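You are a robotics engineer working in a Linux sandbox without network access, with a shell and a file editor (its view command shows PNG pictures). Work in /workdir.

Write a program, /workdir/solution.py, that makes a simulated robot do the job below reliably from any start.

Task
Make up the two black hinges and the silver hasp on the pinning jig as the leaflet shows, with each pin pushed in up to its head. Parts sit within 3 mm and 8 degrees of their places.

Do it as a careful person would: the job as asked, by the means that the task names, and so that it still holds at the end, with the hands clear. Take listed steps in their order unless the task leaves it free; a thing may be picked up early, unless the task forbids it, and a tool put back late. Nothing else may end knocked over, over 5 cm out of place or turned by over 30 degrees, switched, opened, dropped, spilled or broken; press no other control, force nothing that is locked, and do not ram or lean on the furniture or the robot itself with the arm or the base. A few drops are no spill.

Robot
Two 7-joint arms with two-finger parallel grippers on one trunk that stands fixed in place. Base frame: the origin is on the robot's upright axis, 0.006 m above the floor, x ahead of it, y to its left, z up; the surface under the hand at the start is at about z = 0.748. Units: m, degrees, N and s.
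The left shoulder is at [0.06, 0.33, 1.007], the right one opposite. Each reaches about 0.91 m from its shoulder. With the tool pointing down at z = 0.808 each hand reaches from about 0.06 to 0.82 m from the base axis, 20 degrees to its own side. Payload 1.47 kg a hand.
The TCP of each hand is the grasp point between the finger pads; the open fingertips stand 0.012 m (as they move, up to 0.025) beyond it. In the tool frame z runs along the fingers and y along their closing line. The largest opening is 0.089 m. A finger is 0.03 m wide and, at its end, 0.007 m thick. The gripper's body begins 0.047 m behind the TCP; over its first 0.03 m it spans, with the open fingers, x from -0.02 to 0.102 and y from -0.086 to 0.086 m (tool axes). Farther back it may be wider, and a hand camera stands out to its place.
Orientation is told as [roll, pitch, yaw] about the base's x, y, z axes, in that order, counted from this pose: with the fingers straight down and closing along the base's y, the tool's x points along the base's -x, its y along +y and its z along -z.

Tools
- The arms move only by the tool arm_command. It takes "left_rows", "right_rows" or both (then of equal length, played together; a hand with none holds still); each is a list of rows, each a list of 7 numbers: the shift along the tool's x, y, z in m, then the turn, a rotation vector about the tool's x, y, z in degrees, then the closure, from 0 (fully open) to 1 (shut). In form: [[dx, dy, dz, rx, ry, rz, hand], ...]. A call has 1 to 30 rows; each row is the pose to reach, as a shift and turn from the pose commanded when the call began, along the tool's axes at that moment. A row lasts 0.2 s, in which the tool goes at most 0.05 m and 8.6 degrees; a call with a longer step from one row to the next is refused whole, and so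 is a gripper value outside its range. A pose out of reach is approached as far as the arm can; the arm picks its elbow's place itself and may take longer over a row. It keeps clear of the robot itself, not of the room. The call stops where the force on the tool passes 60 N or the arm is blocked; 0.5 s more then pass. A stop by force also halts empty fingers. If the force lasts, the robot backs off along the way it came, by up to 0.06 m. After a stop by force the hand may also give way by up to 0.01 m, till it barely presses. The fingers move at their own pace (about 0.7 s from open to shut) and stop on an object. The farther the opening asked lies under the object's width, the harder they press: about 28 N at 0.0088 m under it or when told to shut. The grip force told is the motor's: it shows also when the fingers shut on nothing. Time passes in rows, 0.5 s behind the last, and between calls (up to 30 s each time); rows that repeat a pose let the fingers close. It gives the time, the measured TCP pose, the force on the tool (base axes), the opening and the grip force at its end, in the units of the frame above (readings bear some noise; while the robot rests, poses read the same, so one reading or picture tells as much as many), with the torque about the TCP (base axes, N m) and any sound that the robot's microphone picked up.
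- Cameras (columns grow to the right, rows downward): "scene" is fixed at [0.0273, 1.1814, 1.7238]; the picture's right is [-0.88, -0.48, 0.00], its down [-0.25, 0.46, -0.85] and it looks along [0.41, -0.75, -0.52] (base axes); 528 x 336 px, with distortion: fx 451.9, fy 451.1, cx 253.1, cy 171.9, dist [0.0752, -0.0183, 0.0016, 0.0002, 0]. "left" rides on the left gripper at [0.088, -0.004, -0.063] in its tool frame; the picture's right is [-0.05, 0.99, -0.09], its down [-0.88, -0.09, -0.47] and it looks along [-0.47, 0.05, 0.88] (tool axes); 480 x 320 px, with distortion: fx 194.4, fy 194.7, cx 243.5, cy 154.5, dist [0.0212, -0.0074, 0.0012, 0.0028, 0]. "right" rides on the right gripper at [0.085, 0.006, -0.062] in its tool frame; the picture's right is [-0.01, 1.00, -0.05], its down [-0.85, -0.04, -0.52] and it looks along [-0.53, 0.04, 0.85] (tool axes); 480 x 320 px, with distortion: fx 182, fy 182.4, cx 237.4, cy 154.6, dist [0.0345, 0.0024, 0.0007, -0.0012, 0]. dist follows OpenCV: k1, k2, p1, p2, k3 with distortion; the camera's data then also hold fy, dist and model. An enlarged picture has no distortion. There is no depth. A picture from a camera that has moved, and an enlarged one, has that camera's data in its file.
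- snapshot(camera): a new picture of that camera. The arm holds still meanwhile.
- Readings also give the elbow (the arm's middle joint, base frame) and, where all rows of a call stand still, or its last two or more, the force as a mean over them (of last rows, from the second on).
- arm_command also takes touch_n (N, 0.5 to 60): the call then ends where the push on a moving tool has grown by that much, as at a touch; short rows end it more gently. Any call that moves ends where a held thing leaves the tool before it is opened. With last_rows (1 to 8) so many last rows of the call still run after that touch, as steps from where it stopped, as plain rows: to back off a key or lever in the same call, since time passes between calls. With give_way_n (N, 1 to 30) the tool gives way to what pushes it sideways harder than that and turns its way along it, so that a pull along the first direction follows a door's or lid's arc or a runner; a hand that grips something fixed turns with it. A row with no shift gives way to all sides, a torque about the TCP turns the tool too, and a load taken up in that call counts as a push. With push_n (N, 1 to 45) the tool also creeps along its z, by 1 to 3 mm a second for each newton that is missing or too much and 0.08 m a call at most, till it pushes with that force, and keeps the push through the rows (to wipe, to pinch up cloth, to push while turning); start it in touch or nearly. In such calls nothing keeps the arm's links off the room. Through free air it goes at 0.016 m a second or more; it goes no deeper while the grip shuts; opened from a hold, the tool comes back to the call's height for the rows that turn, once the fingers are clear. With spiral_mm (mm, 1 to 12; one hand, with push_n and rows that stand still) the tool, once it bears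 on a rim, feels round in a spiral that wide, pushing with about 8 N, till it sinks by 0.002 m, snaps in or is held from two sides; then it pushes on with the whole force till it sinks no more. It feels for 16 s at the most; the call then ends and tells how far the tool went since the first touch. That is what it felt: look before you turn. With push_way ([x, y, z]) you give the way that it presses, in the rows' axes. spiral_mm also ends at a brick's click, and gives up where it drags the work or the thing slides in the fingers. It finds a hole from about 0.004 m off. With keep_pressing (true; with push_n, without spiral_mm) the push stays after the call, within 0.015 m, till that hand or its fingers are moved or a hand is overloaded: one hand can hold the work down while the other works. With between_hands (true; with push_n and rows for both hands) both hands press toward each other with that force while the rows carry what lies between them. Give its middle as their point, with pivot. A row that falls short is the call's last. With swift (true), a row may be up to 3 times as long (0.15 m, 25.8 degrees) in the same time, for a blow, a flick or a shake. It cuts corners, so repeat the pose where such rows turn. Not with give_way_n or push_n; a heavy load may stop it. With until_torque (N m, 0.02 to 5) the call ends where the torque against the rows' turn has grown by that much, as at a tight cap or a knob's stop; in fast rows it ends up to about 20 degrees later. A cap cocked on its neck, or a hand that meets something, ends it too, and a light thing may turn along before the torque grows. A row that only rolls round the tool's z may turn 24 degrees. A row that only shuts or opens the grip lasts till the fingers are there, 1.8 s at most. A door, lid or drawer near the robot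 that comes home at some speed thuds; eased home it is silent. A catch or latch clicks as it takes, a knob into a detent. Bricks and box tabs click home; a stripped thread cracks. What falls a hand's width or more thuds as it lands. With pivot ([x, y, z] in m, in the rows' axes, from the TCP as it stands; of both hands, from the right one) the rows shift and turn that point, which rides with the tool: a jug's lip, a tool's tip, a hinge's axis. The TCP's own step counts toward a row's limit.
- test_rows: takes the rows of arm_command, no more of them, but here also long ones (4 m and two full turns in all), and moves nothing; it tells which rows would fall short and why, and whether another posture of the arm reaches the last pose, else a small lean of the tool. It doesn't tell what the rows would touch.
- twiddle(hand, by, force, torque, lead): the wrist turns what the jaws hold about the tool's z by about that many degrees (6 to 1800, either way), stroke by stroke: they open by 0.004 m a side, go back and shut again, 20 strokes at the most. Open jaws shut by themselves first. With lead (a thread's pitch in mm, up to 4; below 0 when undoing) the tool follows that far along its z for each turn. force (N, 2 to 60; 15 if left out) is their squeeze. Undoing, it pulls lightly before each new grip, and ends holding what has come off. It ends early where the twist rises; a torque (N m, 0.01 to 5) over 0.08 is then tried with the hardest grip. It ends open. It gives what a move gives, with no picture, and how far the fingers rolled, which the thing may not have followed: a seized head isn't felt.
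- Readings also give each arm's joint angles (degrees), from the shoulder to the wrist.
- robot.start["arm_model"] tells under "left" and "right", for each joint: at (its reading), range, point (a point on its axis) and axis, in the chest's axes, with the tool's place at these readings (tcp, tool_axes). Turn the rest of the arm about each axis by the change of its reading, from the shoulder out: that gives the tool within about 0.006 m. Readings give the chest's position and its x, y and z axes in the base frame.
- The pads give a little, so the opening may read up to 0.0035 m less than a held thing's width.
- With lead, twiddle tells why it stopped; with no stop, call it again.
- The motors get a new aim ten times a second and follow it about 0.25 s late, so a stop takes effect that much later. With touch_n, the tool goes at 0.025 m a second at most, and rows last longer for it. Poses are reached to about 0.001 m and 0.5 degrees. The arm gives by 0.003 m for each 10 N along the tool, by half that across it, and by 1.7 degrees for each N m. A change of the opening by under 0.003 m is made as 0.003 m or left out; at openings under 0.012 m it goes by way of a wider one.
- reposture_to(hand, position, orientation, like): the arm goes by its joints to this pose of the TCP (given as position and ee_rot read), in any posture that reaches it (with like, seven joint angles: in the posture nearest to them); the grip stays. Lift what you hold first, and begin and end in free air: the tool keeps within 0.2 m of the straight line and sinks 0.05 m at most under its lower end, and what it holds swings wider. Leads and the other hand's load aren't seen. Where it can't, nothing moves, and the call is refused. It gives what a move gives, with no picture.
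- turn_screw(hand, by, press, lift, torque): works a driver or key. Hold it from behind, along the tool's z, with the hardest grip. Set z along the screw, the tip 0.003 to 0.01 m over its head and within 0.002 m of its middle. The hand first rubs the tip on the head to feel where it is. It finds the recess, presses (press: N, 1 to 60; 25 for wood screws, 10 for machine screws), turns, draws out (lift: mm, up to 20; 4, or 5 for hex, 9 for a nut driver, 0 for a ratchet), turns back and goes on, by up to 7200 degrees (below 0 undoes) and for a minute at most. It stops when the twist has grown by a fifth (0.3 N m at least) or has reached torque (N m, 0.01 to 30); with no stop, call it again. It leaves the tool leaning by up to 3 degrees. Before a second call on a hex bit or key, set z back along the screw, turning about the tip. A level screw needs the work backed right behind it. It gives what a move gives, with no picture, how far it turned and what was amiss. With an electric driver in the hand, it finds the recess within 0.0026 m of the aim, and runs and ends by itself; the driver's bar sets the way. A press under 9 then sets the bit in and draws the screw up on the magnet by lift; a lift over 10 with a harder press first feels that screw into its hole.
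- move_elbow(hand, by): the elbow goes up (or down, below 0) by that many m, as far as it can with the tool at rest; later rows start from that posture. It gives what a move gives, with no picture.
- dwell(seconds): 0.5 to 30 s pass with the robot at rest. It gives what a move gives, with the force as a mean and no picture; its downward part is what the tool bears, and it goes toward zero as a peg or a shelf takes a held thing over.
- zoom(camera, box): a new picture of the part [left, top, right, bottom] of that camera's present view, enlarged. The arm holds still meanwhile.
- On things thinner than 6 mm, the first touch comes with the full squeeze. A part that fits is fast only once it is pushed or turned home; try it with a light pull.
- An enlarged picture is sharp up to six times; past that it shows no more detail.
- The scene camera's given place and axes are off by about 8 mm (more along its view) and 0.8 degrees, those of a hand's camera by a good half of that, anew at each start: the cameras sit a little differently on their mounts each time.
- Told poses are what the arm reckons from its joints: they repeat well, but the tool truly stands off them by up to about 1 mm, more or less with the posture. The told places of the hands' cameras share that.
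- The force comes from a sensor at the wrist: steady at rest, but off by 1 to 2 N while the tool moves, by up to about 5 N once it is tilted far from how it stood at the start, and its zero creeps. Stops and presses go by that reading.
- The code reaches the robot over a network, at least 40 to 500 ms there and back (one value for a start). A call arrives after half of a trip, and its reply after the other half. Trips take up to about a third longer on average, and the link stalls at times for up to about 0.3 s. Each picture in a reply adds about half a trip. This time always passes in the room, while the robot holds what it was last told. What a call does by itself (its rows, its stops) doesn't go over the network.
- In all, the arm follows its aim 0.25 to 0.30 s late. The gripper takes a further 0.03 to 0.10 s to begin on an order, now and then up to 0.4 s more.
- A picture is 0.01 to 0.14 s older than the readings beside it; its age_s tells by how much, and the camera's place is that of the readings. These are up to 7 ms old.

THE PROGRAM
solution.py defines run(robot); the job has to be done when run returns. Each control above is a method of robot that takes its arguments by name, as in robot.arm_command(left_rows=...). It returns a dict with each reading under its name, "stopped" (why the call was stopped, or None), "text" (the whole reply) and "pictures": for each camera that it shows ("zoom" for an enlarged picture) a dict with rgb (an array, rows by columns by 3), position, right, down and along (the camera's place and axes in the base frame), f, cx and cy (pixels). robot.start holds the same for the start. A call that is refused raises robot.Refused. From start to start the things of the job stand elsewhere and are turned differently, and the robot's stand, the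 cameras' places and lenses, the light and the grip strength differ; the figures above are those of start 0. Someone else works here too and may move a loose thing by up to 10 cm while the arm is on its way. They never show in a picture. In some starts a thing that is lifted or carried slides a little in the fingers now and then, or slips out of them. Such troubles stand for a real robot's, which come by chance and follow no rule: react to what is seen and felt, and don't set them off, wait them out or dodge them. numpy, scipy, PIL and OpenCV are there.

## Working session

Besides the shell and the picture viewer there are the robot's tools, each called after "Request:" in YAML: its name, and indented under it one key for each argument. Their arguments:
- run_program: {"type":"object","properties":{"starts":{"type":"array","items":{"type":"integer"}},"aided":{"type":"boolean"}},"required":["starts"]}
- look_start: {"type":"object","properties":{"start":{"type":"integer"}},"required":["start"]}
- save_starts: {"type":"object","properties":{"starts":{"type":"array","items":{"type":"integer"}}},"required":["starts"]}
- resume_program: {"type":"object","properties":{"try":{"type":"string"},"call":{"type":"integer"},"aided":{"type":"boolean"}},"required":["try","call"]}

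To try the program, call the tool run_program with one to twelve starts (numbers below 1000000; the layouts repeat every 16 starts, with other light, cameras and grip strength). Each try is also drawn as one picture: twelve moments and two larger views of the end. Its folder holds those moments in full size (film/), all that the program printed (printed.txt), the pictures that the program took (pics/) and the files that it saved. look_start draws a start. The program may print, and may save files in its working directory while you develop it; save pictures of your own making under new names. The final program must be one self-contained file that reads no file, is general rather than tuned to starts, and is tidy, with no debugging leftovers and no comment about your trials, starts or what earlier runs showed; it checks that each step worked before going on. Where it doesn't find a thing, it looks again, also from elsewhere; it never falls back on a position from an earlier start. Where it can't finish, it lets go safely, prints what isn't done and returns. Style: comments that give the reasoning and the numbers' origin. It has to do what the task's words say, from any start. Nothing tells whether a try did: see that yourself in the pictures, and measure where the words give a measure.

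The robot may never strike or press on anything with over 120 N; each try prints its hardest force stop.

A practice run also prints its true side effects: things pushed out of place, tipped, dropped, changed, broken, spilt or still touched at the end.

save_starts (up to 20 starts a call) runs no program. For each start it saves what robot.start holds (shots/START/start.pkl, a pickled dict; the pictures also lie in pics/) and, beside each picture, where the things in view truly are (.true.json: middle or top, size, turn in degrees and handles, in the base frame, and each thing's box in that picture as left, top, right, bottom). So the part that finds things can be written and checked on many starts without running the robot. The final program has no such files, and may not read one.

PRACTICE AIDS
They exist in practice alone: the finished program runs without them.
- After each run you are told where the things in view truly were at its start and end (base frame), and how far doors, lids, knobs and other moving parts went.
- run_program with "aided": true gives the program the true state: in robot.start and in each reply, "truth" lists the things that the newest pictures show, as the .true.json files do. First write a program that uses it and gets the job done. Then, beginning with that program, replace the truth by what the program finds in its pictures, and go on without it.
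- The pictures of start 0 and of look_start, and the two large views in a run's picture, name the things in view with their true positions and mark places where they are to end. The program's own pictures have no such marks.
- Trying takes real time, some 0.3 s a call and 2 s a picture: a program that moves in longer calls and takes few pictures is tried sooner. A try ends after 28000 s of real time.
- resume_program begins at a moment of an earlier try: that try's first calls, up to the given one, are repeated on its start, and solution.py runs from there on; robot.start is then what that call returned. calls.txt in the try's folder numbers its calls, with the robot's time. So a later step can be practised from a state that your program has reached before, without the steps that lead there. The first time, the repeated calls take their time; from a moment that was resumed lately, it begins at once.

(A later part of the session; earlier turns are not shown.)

Request:
run_program:
  starts: [17,18,19,20,21,22,23,24,25,26,27,28]
  aided: true

```text
start 17: the program ran to its end; ended at 95 s after 66 calls; force stops 0; side effects: none; picture: runs/007_start17/film.png
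truly, at the start (base frame, m): outer hinge leaf middle [0.568, 0.228, 0.854], turned -111.0 degrees; inner hinge leaf middle [0.509, -0.164, 0.854], turned -74.0 degrees; long hinge pin middle [0.647, 0.086, 0.85], turned -110.0 degrees; outer hinge leaf middle [0.546, 0.139, 0.854], turned 159.0 degrees; inner hinge leaf middle [0.534, -0.252, 0.854], turned -74.0 degrees; long hinge pin middle [0.632, 0.046, 0.85], turned -110.0 degrees; outer hasp leaf middle [0.599, 0.312, 0.854], turned -111.0 degrees; slotted hasp strap middle [0.567, -0.369, 0.854], turned -74.0 degrees; long hinge pin middle [0.618, 0.005, 0.85], turned -110.0 degrees; trunk staple middle [0.666, -0.265, 0.837], turned -16.0 degrees; outer leaf board middle [0.568, 0.23, 0.836], turned -111.0 degrees; inner leaf board middle [0.541, -0.277, 0.835], turned -74.0 degrees; pin board middle [0.623, 0.015, 0.837], turned -110.0 degrees
truly, at the end (base frame, m): outer hinge leaf middle [0.568, 0.228, 0.854], turned -111.0 degrees; inner hinge leaf middle [0.509, -0.164, 0.854], turned -74.0 degrees; long hinge pin middle [0.647, 0.086, 0.85], turned -110.0 degrees; outer hinge leaf middle [0.546, 0.139, 0.854], turned 159.0 degrees; inner hinge leaf middle [0.534, -0.252, 0.854], turned -74.0 degrees; long hinge pin middle [0.632, 0.046, 0.85], turned -110.0 degrees; outer hasp leaf middle [0.599, 0.312, 0.854], turned -111.0 degrees; slotted hasp strap middle [0.567, -0.369, 0.854], turned -74.0 degrees; long hinge pin middle [0.618, 0.005, 0.85], turned -110.0 degrees; trunk staple middle [0.666, -0.265, 0.837], turned -16.0 degrees; inner leaf board middle [0.541, -0.277, 0.835], turned -74.0 degrees; outer leaf board middle [0.568, 0.23, 0.836], turned -111.0 degrees

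start 18: the program ran to its end; ended at 96 s after 66 calls; force stops 0; side effects: none; picture: runs/007_start18/film.png
truly, at the start (base frame, m): outer hinge leaf middle [0.562, -0.491, 0.856], turned -111.0 degrees; inner hinge leaf middle [0.667, 0.15, 0.855], turned -88.0 degrees; long hinge pin middle [0.623, -0.149, 0.853], turned -89.0 degrees; outer hinge leaf middle [0.529, -0.578, 0.856], turned -111.0 degrees; inner hinge leaf middle [0.67, 0.066, 0.855], turned -88.0 degrees; long hinge pin middle [0.624, -0.192, 0.853], turned -89.0 degrees; outer hasp leaf middle [0.595, -0.405, 0.856], turned -111.0 degrees; slotted hasp strap middle [0.673, -0.046, 0.855], turned -88.0 degrees; long hinge pin middle [0.625, -0.234, 0.853], turned -89.0 degrees; trunk staple middle [0.673, -0.563, 0.84], turned -71.0 degrees; inner leaf board middle [0.67, 0.042, 0.838], turned -88.0 degrees; outer leaf board middle [0.563, -0.489, 0.839], turned -111.0 degrees; pin board middle [0.626, -0.223, 0.84], turned -89.0 degrees
truly, at the end (base frame, m): outer hinge leaf middle [0.562, -0.491, 0.856], turned -111.0 degrees; inner hinge leaf middle [0.667, 0.15, 0.855], turned -88.0 degrees; long hinge pin middle [0.623, -0.149, 0.853], turned -89.0 degrees; outer hinge leaf middle [0.529, -0.578, 0.856], turned -111.0 degrees; inner hinge leaf middle [0.67, 0.066, 0.855], turned -88.0 degrees; long hinge pin middle [0.624, -0.192, 0.853], turned -89.0 degrees; outer hasp leaf middle [0.595, -0.405, 0.856], turned -111.0 degrees; slotted hasp strap middle [0.673, -0.046, 0.855], turned -88.0 degrees; long hinge pin middle [0.625, -0.234, 0.853], turned -89.0 degrees; trunk staple middle [0.673, -0.563, 0.84], turned -71.0 degrees; large thumb nut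 middle [0.612, 0.384, 0.845], turned -115.0 degrees; outer leaf board middle [0.563, -0.489, 0.839], turned -111.0 degrees; large thumb nut middle [0.636, 0.435, 0.845], turned -115.0 degrees; pin board middle [0.626, -0.223, 0.84], turned -89.0 degrees; spacer sleeve middle [0.658, 0.484, 0.848], turned -115.0 degrees; back stop middle [0.705, 0.431, 0.854], turned -115.0 degrees

start 19: the program ran to its end; ended at 101 s after 66 calls; force stops 0; side effects: none; picture: runs/007_start19/film.png
truly, at the start (base frame, m): outer hinge leaf middle [0.751, 0.209, 0.702], turned -102.0 degrees; inner hinge leaf middle [0.65, -0.156, 0.704], turned 103.0 degrees; long hinge pin middle [0.55, -0.343, 0.701], turned 100.0 degrees; outer hinge leaf middle [0.734, 0.128, 0.702], turned -102.0 degrees; inner hinge leaf middle [0.634, -0.087, 0.704], turned 103.0 degrees; long hinge pin middle [0.544, -0.309, 0.701], turned 100.0 degrees; outer hasp leaf middle [0.768, 0.291, 0.702], turned -102.0 degrees; slotted hasp strap middle [0.613, 0.006, 0.704], turned 103.0 degrees; long hinge pin middle [0.538, -0.274, 0.701], turned 100.0 degrees; trunk staple middle [0.525, 0.047, 0.69], turned -61.0 degrees; pin board middle [0.538, -0.283, 0.69], turned 100.0 degrees; inner leaf board middle [0.63, -0.066, 0.688], turned 103.0 degrees
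truly, at the end (base frame, m): outer hinge leaf middle [0.751, 0.209, 0.702], turned -102.0 degrees; inner hinge leaf middle [0.65, -0.156, 0.704], turned 103.0 degrees; long hinge pin middle [0.55, -0.343, 0.701], turned 100.0 degrees; outer hinge leaf middle [0.734, 0.128, 0.702], turned -102.0 degrees; inner hinge leaf middle [0.634, -0.087, 0.704], turned 103.0 degrees; long hinge pin middle [0.544, -0.309, 0.701], turned 100.0 degrees; outer hasp leaf middle [0.768, 0.291, 0.702], turned -102.0 degrees; slotted hasp strap middle [0.613, 0.006, 0.704], turned 103.0 degrees; long hinge pin middle [0.538, -0.274, 0.701], turned 100.0 degrees; trunk staple middle [0.525, 0.047, 0.69], turned -61.0 degrees; pin board middle [0.538, -0.283, 0.69], turned 100.0 degrees; large thumb nut middle [0.703, 0.456, 0.693], turned -115.0 degrees; large thumb nut middle [0.725, 0.501, 0.693], turned -115.0 degrees; inner leaf board middle [0.63, -0.066, 0.688], turned 103.0 degrees; outer leaf board middle [0.752, 0.211, 0.687], turned -102.0 degrees; spacer sleeve middle [0.745, 0.544, 0.696], turned -115.0 degrees

start 20: the program ran to its end; ended at 95 s after 66 calls; force stops 0; side effects: none; picture: runs/007_start20/film.png
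truly, at the start (base frame, m): outer hinge leaf middle [0.558, 0.119, 0.757], turned -89.0 degrees; inner hinge leaf middle [0.6, -0.251, 0.759], turned -107.0 degrees; long hinge pin middle [0.598, -0.049, 0.756], turned -114.0 degrees; outer hinge leaf middle [0.56, 0.043, 0.757], turned -89.0 degrees; inner hinge leaf middle [0.577, -0.326, 0.759], turned -107.0 degrees; long hinge pin middle [0.584, -0.081, 0.756], turned -114.0 degrees; outer hasp leaf middle [0.557, 0.194, 0.757], turned -89.0 degrees; slotted hasp strap middle [0.548, -0.425, 0.759], turned -107.0 degrees; long hinge pin middle [0.57, -0.113, 0.756], turned -114.0 degrees; trunk staple middle [0.688, 0.008, 0.744], turned 36.0 degrees; outer leaf board middle [0.558, 0.12, 0.742], turned -89.0 degrees; pin board middle [0.575, -0.105, 0.745], turned -114.0 degrees; inner leaf board middle [0.571, -0.347, 0.743], turned -107.0 degrees; large thumb nut middle [0.706, 0.37, 0.749], turned -46.0 degrees; large thumb nut middle [0.671, 0.405, 0.749], turned -46.0 degrees; spacer sleeve middle [0.637, 0.44, 0.751], turned -46.0 degrees
truly, at the end (base frame, m): outer hinge leaf middle [0.558, 0.119, 0.757], turned -89.0 degrees; inner hinge leaf middle [0.6, -0.251, 0.759], turned -107.0 degrees; long hinge pin middle [0.598, -0.049, 0.756], turned -114.0 degrees; outer hinge leaf middle [0.56, 0.043, 0.757], turned -89.0 degrees; inner hinge leaf middle [0.577, -0.326, 0.759], turned -107.0 degrees; long hinge pin middle [0.584, -0.081, 0.756], turned -114.0 degrees; outer hasp leaf middle [0.557, 0.194, 0.757], turned -89.0 degrees; slotted hasp strap middle [0.548, -0.425, 0.759], turned -107.0 degrees; long hinge pin middle [0.57, -0.113, 0.756], turned -114.0 degrees; trunk staple middle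 [0.688, 0.008, 0.744], turned 36.0 degrees; inner leaf board middle [0.571, -0.347, 0.743], turned -107.0 degrees; spacer sleeve middle [0.637, 0.44, 0.751], turned -46.0 degrees; large thumb nut middle [0.671, 0.405, 0.749], turned -46.0 degrees; back stop middle [0.696, 0.462, 0.757], turned -46.0 degrees; large thumb nut middle [0.706, 0.37, 0.749], turned -46.0 degrees; outer leaf board middle [0.558, 0.12, 0.742], turned -89.0 degrees

start 21: the program ran to its end; ended at 125 s after 66 calls; force stops 0; side effects: none; picture: runs/007_start21/film.png
truly, at the start (base frame, m): outer hinge leaf middle [0.595, 0.101, 0.765], turned -117.0 degrees; inner hinge leaf middle [0.664, -0.347, 0.762], turned -77.0 degrees; long hinge pin middle [0.649, -0.075, 0.761], turned -78.0 degrees; outer hinge leaf middle [0.555, 0.02, 0.765], turned -117.0 degrees; inner hinge leaf middle [0.683, -0.431, 0.762], turned -77.0 degrees; long hinge pin middle [0.658, -0.115, 0.761], turned -78.0 degrees; outer hasp leaf middle [0.629, 0.17, 0.765], turned 86.0 degrees; slotted hasp strap middle [0.709, -0.544, 0.762], turned -77.0 degrees; long hinge pin middle [0.667, -0.156, 0.761], turned -78.0 degrees; trunk staple middle [0.718, 0.104, 0.747], turned 143.0 degrees; pin board middle [0.666, -0.145, 0.748], turned -78.0 degrees; outer leaf board middle [0.596, 0.102, 0.746], turned -117.0 degrees
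truly, at the end (base frame, m): outer hinge leaf middle [0.595, 0.101, 0.765], turned -117.0 degrees; inner hinge leaf middle [0.664, -0.347, 0.762], turned -77.0 degrees; long hinge pin middle [0.649, -0.075, 0.761], turned -78.0 degrees; outer hinge leaf middle [0.555, 0.02, 0.765], turned -117.0 degrees; inner hinge leaf middle [0.683, -0.431, 0.762], turned -77.0 degrees; long hinge pin middle [0.658, -0.115, 0.761], turned -78.0 degrees; outer hasp leaf middle [0.629, 0.17, 0.765], turned 86.0 degrees; slotted hasp strap middle [0.709, -0.544, 0.762], turned -77.0 degrees; long hinge pin middle [0.667, -0.156, 0.761], turned -78.0 degrees; trunk staple middle [0.718, 0.104, 0.747], turned 143.0 degrees; large thumb nut middle [0.642, 0.48, 0.752], turned -56.0 degrees; large thumb nut middle [0.61, 0.528, 0.752], turned -56.0 degrees; spacer sleeve middle [0.579, 0.574, 0.755], turned -56.0 degrees; inner leaf board middle [0.689, -0.456, 0.745], turned -77.0 degrees; back stop middle [0.65, 0.586, 0.761], turned -56.0 degrees; outer leaf board middle [0.596, 0.102, 0.746], turned -117.0 degrees

start 22: the program ran to its end; ended at 88 s after 66 calls; force stops 0; side effects: none; picture: runs/007_start22/film.png
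truly, at the start (base frame, m): outer hinge leaf middle [0.641, 0.228, 0.748], turned -146.0 degrees; inner hinge leaf middle [0.583, -0.262, 0.748], turned -87.0 degrees; long hinge pin middle [0.557, -0.014, 0.749], turned -58.0 degrees; outer hinge leaf middle [0.578, 0.185, 0.748], turned -146.0 degrees; inner hinge leaf middle [0.587, -0.34, 0.748], turned -87.0 degrees; long hinge pin middle [0.576, -0.045, 0.749], turned -58.0 degrees; outer hasp leaf middle [0.705, 0.27, 0.748], turned -146.0 degrees; slotted hasp strap middle [0.593, -0.443, 0.748], turned -87.0 degrees; long hinge pin middle [0.596, -0.077, 0.749], turned -58.0 degrees; trunk staple middle [0.512, -0.315, 0.735], turned 134.0 degrees; outer leaf board middle [0.643, 0.229, 0.733], turned -146.0 degrees; pin board middle [0.592, -0.068, 0.737], turned -58.0 degrees; large thumb nut middle [0.633, 0.424, 0.739], turned -107.0 degrees; inner leaf board middle [0.588, -0.362, 0.733], turned -87.0 degrees; large thumb nut middle [0.648, 0.472, 0.739], turned -107.0 degrees; back stop middle [0.71, 0.477, 0.747], turned -107.0 degrees
truly, at the end (base frame, m): outer hinge leaf middle [0.641, 0.228, 0.748], turned -146.0 degrees; inner hinge leaf middle [0.583, -0.262, 0.748], turned -87.0 degrees; long hinge pin middle [0.557, -0.014, 0.749], turned -58.0 degrees; outer hinge leaf middle [0.578, 0.185, 0.748], turned -146.0 degrees; inner hinge leaf middle [0.587, -0.34, 0.748], turned -87.0 degrees; long hinge pin middle [0.576, -0.045, 0.749], turned -58.0 degrees; outer hasp leaf middle [0.705, 0.27, 0.748], turned -146.0 degrees; slotted hasp strap middle [0.593, -0.443, 0.748], turned -87.0 degrees; long hinge pin middle [0.596, -0.077, 0.749], turned -58.0 degrees; trunk staple middle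 [0.512, -0.315, 0.735], turned 134.0 degrees; inner leaf board middle [0.588, -0.362, 0.733], turned -87.0 degrees; large thumb nut middle [0.633, 0.424, 0.739], turned -107.0 degrees; large thumb nut middle [0.648, 0.472, 0.739], turned -107.0 degrees; outer leaf board middle [0.643, 0.229, 0.733], turned -146.0 degrees; spacer sleeve middle [0.662, 0.519, 0.742], turned -107.0 degrees; back stop middle [0.71, 0.477, 0.747], turned -107.0 degrees

start 23: the program ran to its end; ended at 95 s after 66 calls; force stops 0; side effects: none; picture: runs/007_start23/film.png
truly, at the start (base frame, m): outer hinge leaf middle [0.599, 0.161, 0.772], turned -101.0 degrees; inner hinge leaf middle [0.674, -0.295, 0.773], turned -66.0 degrees; long hinge pin middle [0.576, -0.069, 0.771], turned -97.0 degrees; outer hinge leaf middle [0.582, 0.071, 0.772], turned -101.0 degrees; inner hinge leaf middle [0.713, -0.38, 0.773], turned -66.0 degrees; long hinge pin middle [0.571, -0.106, 0.771], turned -97.0 degrees; outer hasp leaf middle [0.616, 0.251, 0.772], turned -101.0 degrees; slotted hasp strap middle [0.765, -0.493, 0.773], turned -66.0 degrees; long hinge pin middle [0.567, -0.144, 0.771], turned -97.0 degrees; trunk staple middle [0.458, 0.096, 0.757], turned -154.0 degrees; outer leaf board middle [0.599, 0.163, 0.755], turned -101.0 degrees; pin board middle [0.57, -0.134, 0.758], turned -97.0 degrees
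truly, at the end (base frame, m): outer hinge leaf middle [0.599, 0.161, 0.772], turned -101.0 degrees; inner hinge leaf middle [0.674, -0.295, 0.773], turned -66.0 degrees; long hinge pin middle [0.576, -0.069, 0.771], turned -97.0 degrees; outer hinge leaf middle [0.582, 0.071, 0.772], turned -101.0 degrees; inner hinge leaf middle [0.713, -0.38, 0.773], turned -66.0 degrees; long hinge pin middle [0.571, -0.106, 0.771], turned -97.0 degrees; outer hasp leaf middle [0.616, 0.251, 0.772], turned -101.0 degrees; slotted hasp strap middle [0.765, -0.493, 0.773], turned -66.0 degrees; long hinge pin middle [0.567, -0.144, 0.771], turned -97.0 degrees; trunk staple middle [0.458, 0.096, 0.757], turned -154.0 degrees; large thumb nut middle [0.562, 0.57, 0.761], turned -133.0 degrees; outer leaf board middle [0.599, 0.163, 0.755], turned -101.0 degrees; pin board middle [0.57, -0.134, 0.758], turned -97.0 degrees; large thumb nut middle [0.601, 0.611, 0.761], turned -133.0 degrees; inner leaf board middle [0.724, -0.405, 0.755], turned -66.0 degrees; back stop middle [0.665, 0.585, 0.77], turned -133.0 degrees

start 24: the program ran to its end; ended at 89 s after 66 calls; force stops 0; side effects: none; picture: runs/007_start24/film.png
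truly, at the start (base frame, m): outer hinge leaf middle [0.544, -0.02, 0.853], turned -77.0 degrees; inner hinge leaf middle [0.616, -0.278, 0.853], turned -65.0 degrees; long hinge pin middle [0.708, 0.322, 0.852], turned -97.0 degrees; outer hinge leaf middle [0.565, -0.108, 0.853], turned -77.0 degrees; inner hinge leaf middle [0.651, -0.352, 0.853], turned -65.0 degrees; long hinge pin middle [0.703, 0.28, 0.852], turned -97.0 degrees; outer hasp leaf middle [0.524, 0.068, 0.853], turned -77.0 degrees; slotted hasp strap middle [0.698, -0.451, 0.853], turned -65.0 degrees; long hinge pin middle [0.698, 0.239, 0.852], turned -97.0 degrees; trunk staple middle [0.696, -0.173, 0.836], turned 84.0 degrees; outer leaf board middle [0.544, -0.018, 0.835], turned -77.0 degrees; spacer sleeve middle [0.65, 0.626, 0.845], turned -52.0 degrees
truly, at the end (base frame, m): outer hinge leaf middle [0.544, -0.02, 0.853], turned -77.0 degrees; inner hinge leaf middle [0.616, -0.278, 0.853], turned -65.0 degrees; long hinge pin middle [0.708, 0.322, 0.852], turned -97.0 degrees; outer hinge leaf middle [0.565, -0.108, 0.853], turned -77.0 degrees; inner hinge leaf middle [0.651, -0.352, 0.853], turned -65.0 degrees; long hinge pin middle [0.703, 0.28, 0.852], turned -97.0 degrees; outer hasp leaf middle [0.524, 0.068, 0.853], turned -77.0 degrees; slotted hasp strap middle [0.698, -0.451, 0.853], turned -65.0 degrees; long hinge pin middle [0.698, 0.239, 0.852], turned -97.0 degrees; trunk staple middle [0.696, -0.173, 0.836], turned 84.0 degrees; inner leaf board middle [0.661, -0.374, 0.835], turned -65.0 degrees; pin board middle [0.701, 0.25, 0.838], turned -97.0 degrees

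start 25: the program ran to its end; ended at 101 s after 68 calls; force stops 0; side effects: none; picture: runs/007_start25/film.png
truly, at the start (base frame, m): outer hinge leaf middle [0.722, -0.293, 0.769], turned -102.0 degrees; inner hinge leaf middle [0.648, 0.45, 0.769], turned -101.0 degrees; long hinge pin middle [0.683, 0.07, 0.767], turned -104.0 degrees; outer hinge leaf middle [0.702, -0.384, 0.769], turned -102.0 degrees; inner hinge leaf middle [0.631, 0.358, 0.769], turned -101.0 degrees; long hinge pin middle [0.673, 0.03, 0.767], turned -104.0 degrees; outer hasp leaf middle [0.741, -0.203, 0.769], turned -102.0 degrees; slotted hasp strap middle [0.607, 0.235, 0.769], turned -101.0 degrees; long hinge pin middle [0.663, -0.009, 0.767], turned -104.0 degrees; trunk staple middle [0.661, -0.08, 0.763], turned -148.0 degrees; inner leaf board middle [0.626, 0.331, 0.75], turned -101.0 degrees
truly, at the end (base frame, m): outer hinge leaf middle [0.722, -0.293, 0.769], turned -102.0 degrees; inner hinge leaf middle [0.648, 0.45, 0.769], turned -101.0 degrees; long hinge pin middle [0.683, 0.07, 0.767], turned -104.0 degrees; outer hinge leaf middle [0.702, -0.384, 0.769], turned -102.0 degrees; inner hinge leaf middle [0.631, 0.358, 0.769], turned -101.0 degrees; long hinge pin middle [0.673, 0.03, 0.767], turned -104.0 degrees; outer hasp leaf middle [0.741, -0.203, 0.769], turned -102.0 degrees; slotted hasp strap middle [0.607, 0.235, 0.769], turned -101.0 degrees; long hinge pin middle [0.663, -0.009, 0.767], turned -104.0 degrees; trunk staple middle [0.661, -0.08, 0.763], turned -148.0 degrees; inner leaf board middle [0.626, 0.331, 0.75], turned -101.0 degrees; large thumb nut middle [0.571, 0.569, 0.756], turned -63.0 degrees; large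 thumb nut middle [0.544, 0.62, 0.756], turned -63.0 degrees

start 26: the program ran to its end; ended at 114 s after 66 calls; force stops 0; side effects: none; picture: runs/007_start26/film.png
truly, at the start (base frame, m): outer hinge leaf middle [0.616, -0.227, 0.872], turned -81.0 degrees; inner hinge leaf middle [0.626, 0.46, 0.874], turned -125.0 degrees; long hinge pin middle [0.595, 0.125, 0.869], turned -76.0 degrees; outer hinge leaf middle [0.631, -0.321, 0.872], turned -81.0 degrees; inner hinge leaf middle [0.574, 0.388, 0.874], turned -125.0 degrees; long hinge pin middle [0.604, 0.087, 0.869], turned -76.0 degrees; outer hasp leaf middle [0.601, -0.134, 0.872], turned -81.0 degrees; slotted hasp strap middle [0.506, 0.293, 0.874], turned -125.0 degrees; long hinge pin middle [0.613, 0.049, 0.869], turned -76.0 degrees; trunk staple middle [0.47, 0.052, 0.857], turned 75.0 degrees; inner leaf board middle [0.56, 0.368, 0.856], turned -125.0 degrees; pin board middle [0.612, 0.059, 0.857], turned -76.0 degrees; outer leaf board middle [0.615, -0.225, 0.855], turned -81.0 degrees
truly, at the end (base frame, m): outer hinge leaf middle [0.616, -0.227, 0.872], turned -81.0 degrees; inner hinge leaf middle [0.626, 0.46, 0.874], turned -125.0 degrees; long hinge pin middle [0.595, 0.125, 0.869], turned -76.0 degrees; outer hinge leaf middle [0.631, -0.321, 0.872], turned -81.0 degrees; inner hinge leaf middle [0.574, 0.388, 0.874], turned -125.0 degrees; long hinge pin middle [0.604, 0.087, 0.869], turned -76.0 degrees; outer hasp leaf middle [0.601, -0.134, 0.872], turned -81.0 degrees; slotted hasp strap middle [0.506, 0.293, 0.874], turned -125.0 degrees; long hinge pin middle [0.613, 0.049, 0.869], turned -76.0 degrees; trunk staple middle [0.47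, 0.052, 0.857], turned 75.0 degrees; inner leaf board middle [0.56, 0.368, 0.856], turned -125.0 degrees; outer leaf board middle [0.615, -0.225, 0.855], turned -81.0 degrees; pin board middle [0.612, 0.059, 0.857], turned -76.0 degrees

start 27: the program ran to its end; ended at 89 s after 66 calls; force stops 0; side effects: none; picture: runs/007_start27/film.png
truly, at the start (base frame, m): outer hinge leaf middle [0.633, -0.465, 0.869], turned -93.0 degrees; inner hinge leaf middle [0.579, 0.213, 0.871], turned -83.0 degrees; long hinge pin middle [0.464, -0.107, 0.867], turned -43.0 degrees; outer hinge leaf middle [0.628, -0.559, 0.869], turned -93.0 degrees; inner hinge leaf middle [0.591, 0.125, 0.871], turned -83.0 degrees; long hinge pin middle [0.496, -0.136, 0.867], turned -43.0 degrees; outer hasp leaf middle [0.637, -0.372, 0.869], turned -93.0 degrees; slotted hasp strap middle [0.606, 0.008, 0.871], turned -83.0 degrees; long hinge pin middle [0.528, -0.166, 0.867], turned -43.0 degrees; trunk staple middle [0.487, -0.379, 0.854], turned -102.0 degrees; outer leaf board middle [0.633, -0.463, 0.851], turned -93.0 degrees; pin board middle [0.521, -0.157, 0.854], turned -43.0 degrees; inner leaf board middle [0.594, 0.1, 0.853], turned -83.0 degrees
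truly, at the end (base frame, m): outer hinge leaf middle [0.633, -0.465, 0.869], turned -93.0 degrees; inner hinge leaf middle [0.579, 0.213, 0.871], turned -83.0 degrees; long hinge pin middle [0.464, -0.107, 0.867], turned -43.0 degrees; outer hinge leaf middle [0.628, -0.559, 0.869], turned -93.0 degrees; inner hinge leaf middle [0.591, 0.125, 0.871], turned -83.0 degrees; long hinge pin middle [0.496, -0.136, 0.867], turned -43.0 degrees; outer hasp leaf middle [0.637, -0.372, 0.869], turned -93.0 degrees; slotted hasp strap middle [0.606, 0.008, 0.871], turned -83.0 degrees; long hinge pin middle [0.528, -0.166, 0.867], turned -43.0 degrees; trunk staple middle [0.422, -0.425, 0.854], turned -120.0 degrees; large thumb nut middle [0.563, 0.392, 0.858], turned -95.0 degrees; large thumb nut middle [0.567, 0.449, 0.858], turned -95.0 degrees; spacer sleeve middle [0.572, 0.504, 0.861], turned -95.0 degrees; back stop middle [0.635, 0.469, 0.867], turned -95.0 degrees; pin board middle [0.521, -0.157, 0.854], turned -43.0 degrees; outer leaf board middle [0.633, -0.463, 0.851], turned -93.0 degrees

start 28: the program ran to its end; ended at 101 s after 66 calls; force stops 0; side effects: none; picture: runs/007_start28/film.png
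truly, at the start (base frame, m): outer hinge leaf middle [0.555, -0.103, 0.675], turned -139.0 degrees; inner hinge leaf middle [0.572, -0.348, 0.675], turned -123.0 degrees; long hinge pin middle [0.601, 0.176, 0.674], turned -116.0 degrees; outer hinge leaf middle [0.498, -0.152, 0.675], turned -139.0 degrees; inner hinge leaf middle [0.528, -0.417, 0.675], turned -123.0 degrees; long hinge pin middle [0.585, 0.142, 0.674], turned -116.0 degrees; outer hasp leaf middle [0.611, -0.054, 0.675], turned -139.0 degrees; slotted hasp strap middle [0.469, -0.509, 0.675], turned -123.0 degrees; long hinge pin middle [0.569, 0.109, 0.674], turned -116.0 degrees; trunk staple middle [0.417, -0.108, 0.66], turned 141.0 degrees; pin board middle [0.574, 0.117, 0.662], turned -116.0 degrees; outer leaf board middle [0.556, -0.102, 0.659], turned -139.0 degrees; large thumb nut middle [0.625, 0.389, 0.665], turned -118.0 degrees; inner leaf board middle [0.515, -0.437, 0.659], turned -123.0 degrees; large thumb nut middle [0.648, 0.433, 0.665], turned -118.0 degrees; leaflet middle [0.852, -0.228, 0.776], turned -99.0 degrees
truly, at the end (base frame, m): outer hinge leaf middle [0.555, -0.103, 0.675], turned -139.0 degrees; inner hinge leaf middle [0.572, -0.348, 0.675], turned -123.0 degrees; long hinge pin middle [0.601, 0.176, 0.674], turned -116.0 degrees; outer hinge leaf middle [0.498, -0.152, 0.675], turned -139.0 degrees; inner hinge leaf middle [0.528, -0.417, 0.675], turned -123.0 degrees; long hinge pin middle [0.585, 0.142, 0.674], turned -116.0 degrees; outer hasp leaf middle [0.611, -0.054, 0.675], turned -139.0 degrees; slotted hasp strap middle [0.469, -0.509, 0.675], turned -123.0 degrees; long hinge pin middle [0.569, 0.109, 0.674], turned -116.0 degrees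; trunk staple middle [0.417, -0.108, 0.66], turned 141.0 degrees; inner leaf board middle [0.515, -0.437, 0.659], turned -123.0 degrees; large thumb nut middle [0.625, 0.389, 0.665], turned -118.0 degrees; large thumb nut middle [0.648, 0.433, 0.665], turned -118.0 degrees; spacer sleeve middle [0.67, 0.475, 0.668], turned -118.0 degrees; back stop middle [0.709, 0.426, 0.673], turned -118.0 degrees; pin board middle [0.574, 0.117, 0.662], turned -116.0 degrees
```

Request:
run_program:
  starts: [29,30,31]
  aided: true

```text
start 29: the program ran to its end; ended at 109 s after 68 calls; force stops 0; side effects: none; picture: runs/008_start29/film.png
truly, at the start (base frame, m): outer hinge leaf middle [0.649, 0.266, 0.749], turned -95.0 degrees; inner hinge leaf middle [0.712, -0.237, 0.748], turned -94.0 degrees; long hinge pin middle [0.682, 0.025, 0.746], turned -110.0 degrees; outer hinge leaf middle [0.642, 0.19, 0.749], turned -95.0 degrees; inner hinge leaf middle [0.707, -0.308, 0.748], turned -94.0 degrees; long hinge pin middle [0.669, -0.011, 0.746], turned -110.0 degrees; outer hasp leaf middle [0.656, 0.343, 0.749], turned -95.0 degrees; slotted hasp strap middle [0.702, -0.402, 0.748], turned -94.0 degrees; long hinge pin middle [0.656, -0.047, 0.746], turned -110.0 degrees; trunk staple middle [0.763, 0.242, 0.734], turned 166.0 degrees; pin board middle [0.661, -0.038, 0.734], turned -110.0 degrees; outer leaf board middle [0.649, 0.268, 0.732], turned -95.0 degrees; inner leaf board middle [0.706, -0.328, 0.732], turned -94.0 degrees
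truly, at the end (base frame, m): outer hinge leaf middle [0.649, 0.266, 0.749], turned -95.0 degrees; inner hinge leaf middle [0.712, -0.237, 0.748], turned -94.0 degrees; long hinge pin middle [0.682, 0.025, 0.746], turned -110.0 degrees; outer hinge leaf middle [0.642, 0.19, 0.749], turned -95.0 degrees; inner hinge leaf middle [0.707, -0.308, 0.748], turned -94.0 degrees; long hinge pin middle [0.669, -0.011, 0.746], turned -110.0 degrees; outer hasp leaf middle [0.656, 0.343, 0.749], turned -95.0 degrees; slotted hasp strap middle [0.702, -0.402, 0.748], turned -94.0 degrees; long hinge pin middle [0.656, -0.047, 0.746], turned -110.0 degrees; trunk staple middle [0.763, 0.242, 0.734], turned 166.0 degrees; outer leaf board middle [0.649, 0.268, 0.732], turned -95.0 degrees; large thumb nut middle [0.65, 0.503, 0.737], turned -101.0 degrees; inner leaf board middle [0.706, -0.328, 0.732], turned -94.0 degrees; large thumb nut middle [0.659, 0.553, 0.737], turned -101.0 degrees; spacer sleeve middle [0.668, 0.6, 0.74], turned -101.0 degrees

start 30: the program ran to its end; ended at 89 s after 66 calls; force stops 0; side effects: none; picture: runs/008_start30/film.png
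truly, at the start (base frame, m): outer hinge leaf middle [0.617, 0.162, 0.731], turned 85.0 degrees; inner hinge leaf middle [0.568, -0.086, 0.731], turned -36.0 degrees; long hinge pin middle [0.65, 0.358, 0.727], turned 113.0 degrees; outer hinge leaf middle [0.624, 0.235, 0.731], turned 85.0 degrees; inner hinge leaf middle [0.629, -0.13, 0.731], turned -36.0 degrees; long hinge pin middle [0.637, 0.388, 0.727], turned 113.0 degrees; outer hasp leaf middle [0.61, 0.089, 0.731], turned 85.0 degrees; slotted hasp strap middle [0.709, -0.187, 0.731], turned -36.0 degrees; long hinge pin middle [0.625, 0.418, 0.727], turned 113.0 degrees; trunk staple middle [0.585, 0.011, 0.717], turned -13.0 degrees; pin board middle [0.627, 0.409, 0.716], turned 113.0 degrees; inner leaf board middle [0.646, -0.142, 0.715], turned -36.0 degrees; large thumb nut middle [0.568, 0.638, 0.72], turned -108.0 degrees; large thumb nut middle [0.584, 0.685, 0.72], turned -108.0 degrees; outer leaf board middle [0.617, 0.16, 0.715], turned 85.0 degrees; back stop middle [0.645, 0.688, 0.728], turned -108.0 degrees
truly, at the end (base frame, m): outer hinge leaf middle [0.617, 0.162, 0.731], turned 85.0 degrees; inner hinge leaf middle [0.568, -0.086, 0.731], turned -36.0 degrees; long hinge pin middle [0.65, 0.358, 0.727], turned 113.0 degrees; outer hinge leaf middle [0.624, 0.235, 0.731], turned 85.0 degrees; inner hinge leaf middle [0.629, -0.13, 0.731], turned -36.0 degrees; long hinge pin middle [0.637, 0.388, 0.727], turned 113.0 degrees; outer hasp leaf middle [0.61, 0.089, 0.731], turned 85.0 degrees; slotted hasp strap middle [0.709, -0.187, 0.731], turned -36.0 degrees; long hinge pin middle [0.625, 0.418, 0.727], turned 113.0 degrees; trunk staple middle [0.585, 0.011, 0.717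], turned -13.0 degrees; pin board middle [0.627, 0.409, 0.716], turned 113.0 degrees; outer leaf board middle [0.617, 0.16, 0.715], turned 85.0 degrees; large thumb nut middle [0.568, 0.638, 0.72], turned -108.0 degrees; inner leaf board middle [0.646, -0.142, 0.715], turned -36.0 degrees; large thumb nut middle [0.584, 0.685, 0.72], turned -108.0 degrees

start 31: the program ran to its end; ended at 24 s after 19 calls; force stops 0; side effects: none; picture: runs/008_start31/film.png
truly, at the start (base frame, m): outer hinge leaf middle [0.48, -0.16, 0.731], turned 76.0 degrees; inner hinge leaf middle [0.582, 0.182, 0.73], turned 92.0 degrees; long hinge pin middle [0.615, 0.046, 0.728], turned -99.0 degrees; outer hinge leaf middle [0.5, -0.079, 0.731], turned 76.0 degrees; inner hinge leaf middle [0.58, 0.262, 0.73], turned 92.0 degrees; long hinge pin middle [0.609, 0.009, 0.728], turned -99.0 degrees; outer hasp leaf middle [0.455, -0.25, 0.731], turned -26.0 degrees; slotted hasp strap middle [0.576, 0.369, 0.73], turned 92.0 degrees; long hinge pin middle [0.603, -0.027, 0.728], turned -99.0 degrees; trunk staple middle [0.65, -0.233, 0.717], turned 177.0 degrees; outer leaf board middle [0.479, -0.162, 0.715], turned 76.0 degrees; inner leaf board middle [0.579, 0.285, 0.714], turned 92.0 degrees; pin board middle [0.606, -0.018, 0.716], turned -99.0 degrees
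truly, at the end (base frame, m): outer hinge leaf middle [0.48, -0.16, 0.731], turned 76.0 degrees; inner hinge leaf middle [0.582, 0.182, 0.73], turned 92.0 degrees; long hinge pin middle [0.615, 0.046, 0.728], turned -99.0 degrees; outer hinge leaf middle [0.5, -0.079, 0.731], turned 76.0 degrees; inner hinge leaf middle [0.58, 0.262, 0.73], turned 92.0 degrees; long hinge pin middle [0.609, 0.009, 0.728], turned -99.0 degrees; outer hasp leaf middle [0.455, -0.25, 0.731], turned -26.0 degrees; slotted hasp strap middle [0.576, 0.369, 0.73], turned 92.0 degrees; long hinge pin middle [0.603, -0.027, 0.728], turned -99.0 degrees; trunk staple middle [0.65, -0.233, 0.717], turned 177.0 degrees; outer leaf board middle [0.479, -0.162, 0.715], turned 76.0 degrees; inner leaf board middle [0.579, 0.285, 0.714], turned 92.0 degrees; pin board middle [0.606, -0.018, 0.716], turned -99.0 degrees; large thumb nut middle [0.545, 0.642, 0.72], turned -110.0 degrees
```

```bash
cd /workdir; ls src runs; wc -l src/*
```

```text
runs:
002_start0
003_start0
003_start1
003_start2
003_start3
003_start4
003_start5
003_start6
003_start7
004_start0
005_start1
006_start16
007_start17
007_start18
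007_start19
007_start20
007_start21
007_start22
007_start23
007_start24
007_start25
007_start26
007_start27
007_start28
008_start29
008_start30
008_start31

src:
base0.py
base1.py
collect.py
dbg.py
meas.py
meas2.py
meas_lib.py
mont.py
p1_geo.py
p2_shapes.py
p3_vision.py
p5_arm.py
show.py
   23 src/base0.py
   66 src/base1.py
   40 src/collect.py
   25 src/dbg.py
   40 src/meas.py
   29 src/meas2.py
   84 src/meas_lib.py
   11 src/mont.py
   68 src/p1_geo.py
  232 src/p2_shapes.py
  204 src/p3_vision.py
  147 src/p5_arm.py
   15 src/show.py
  984 total
```

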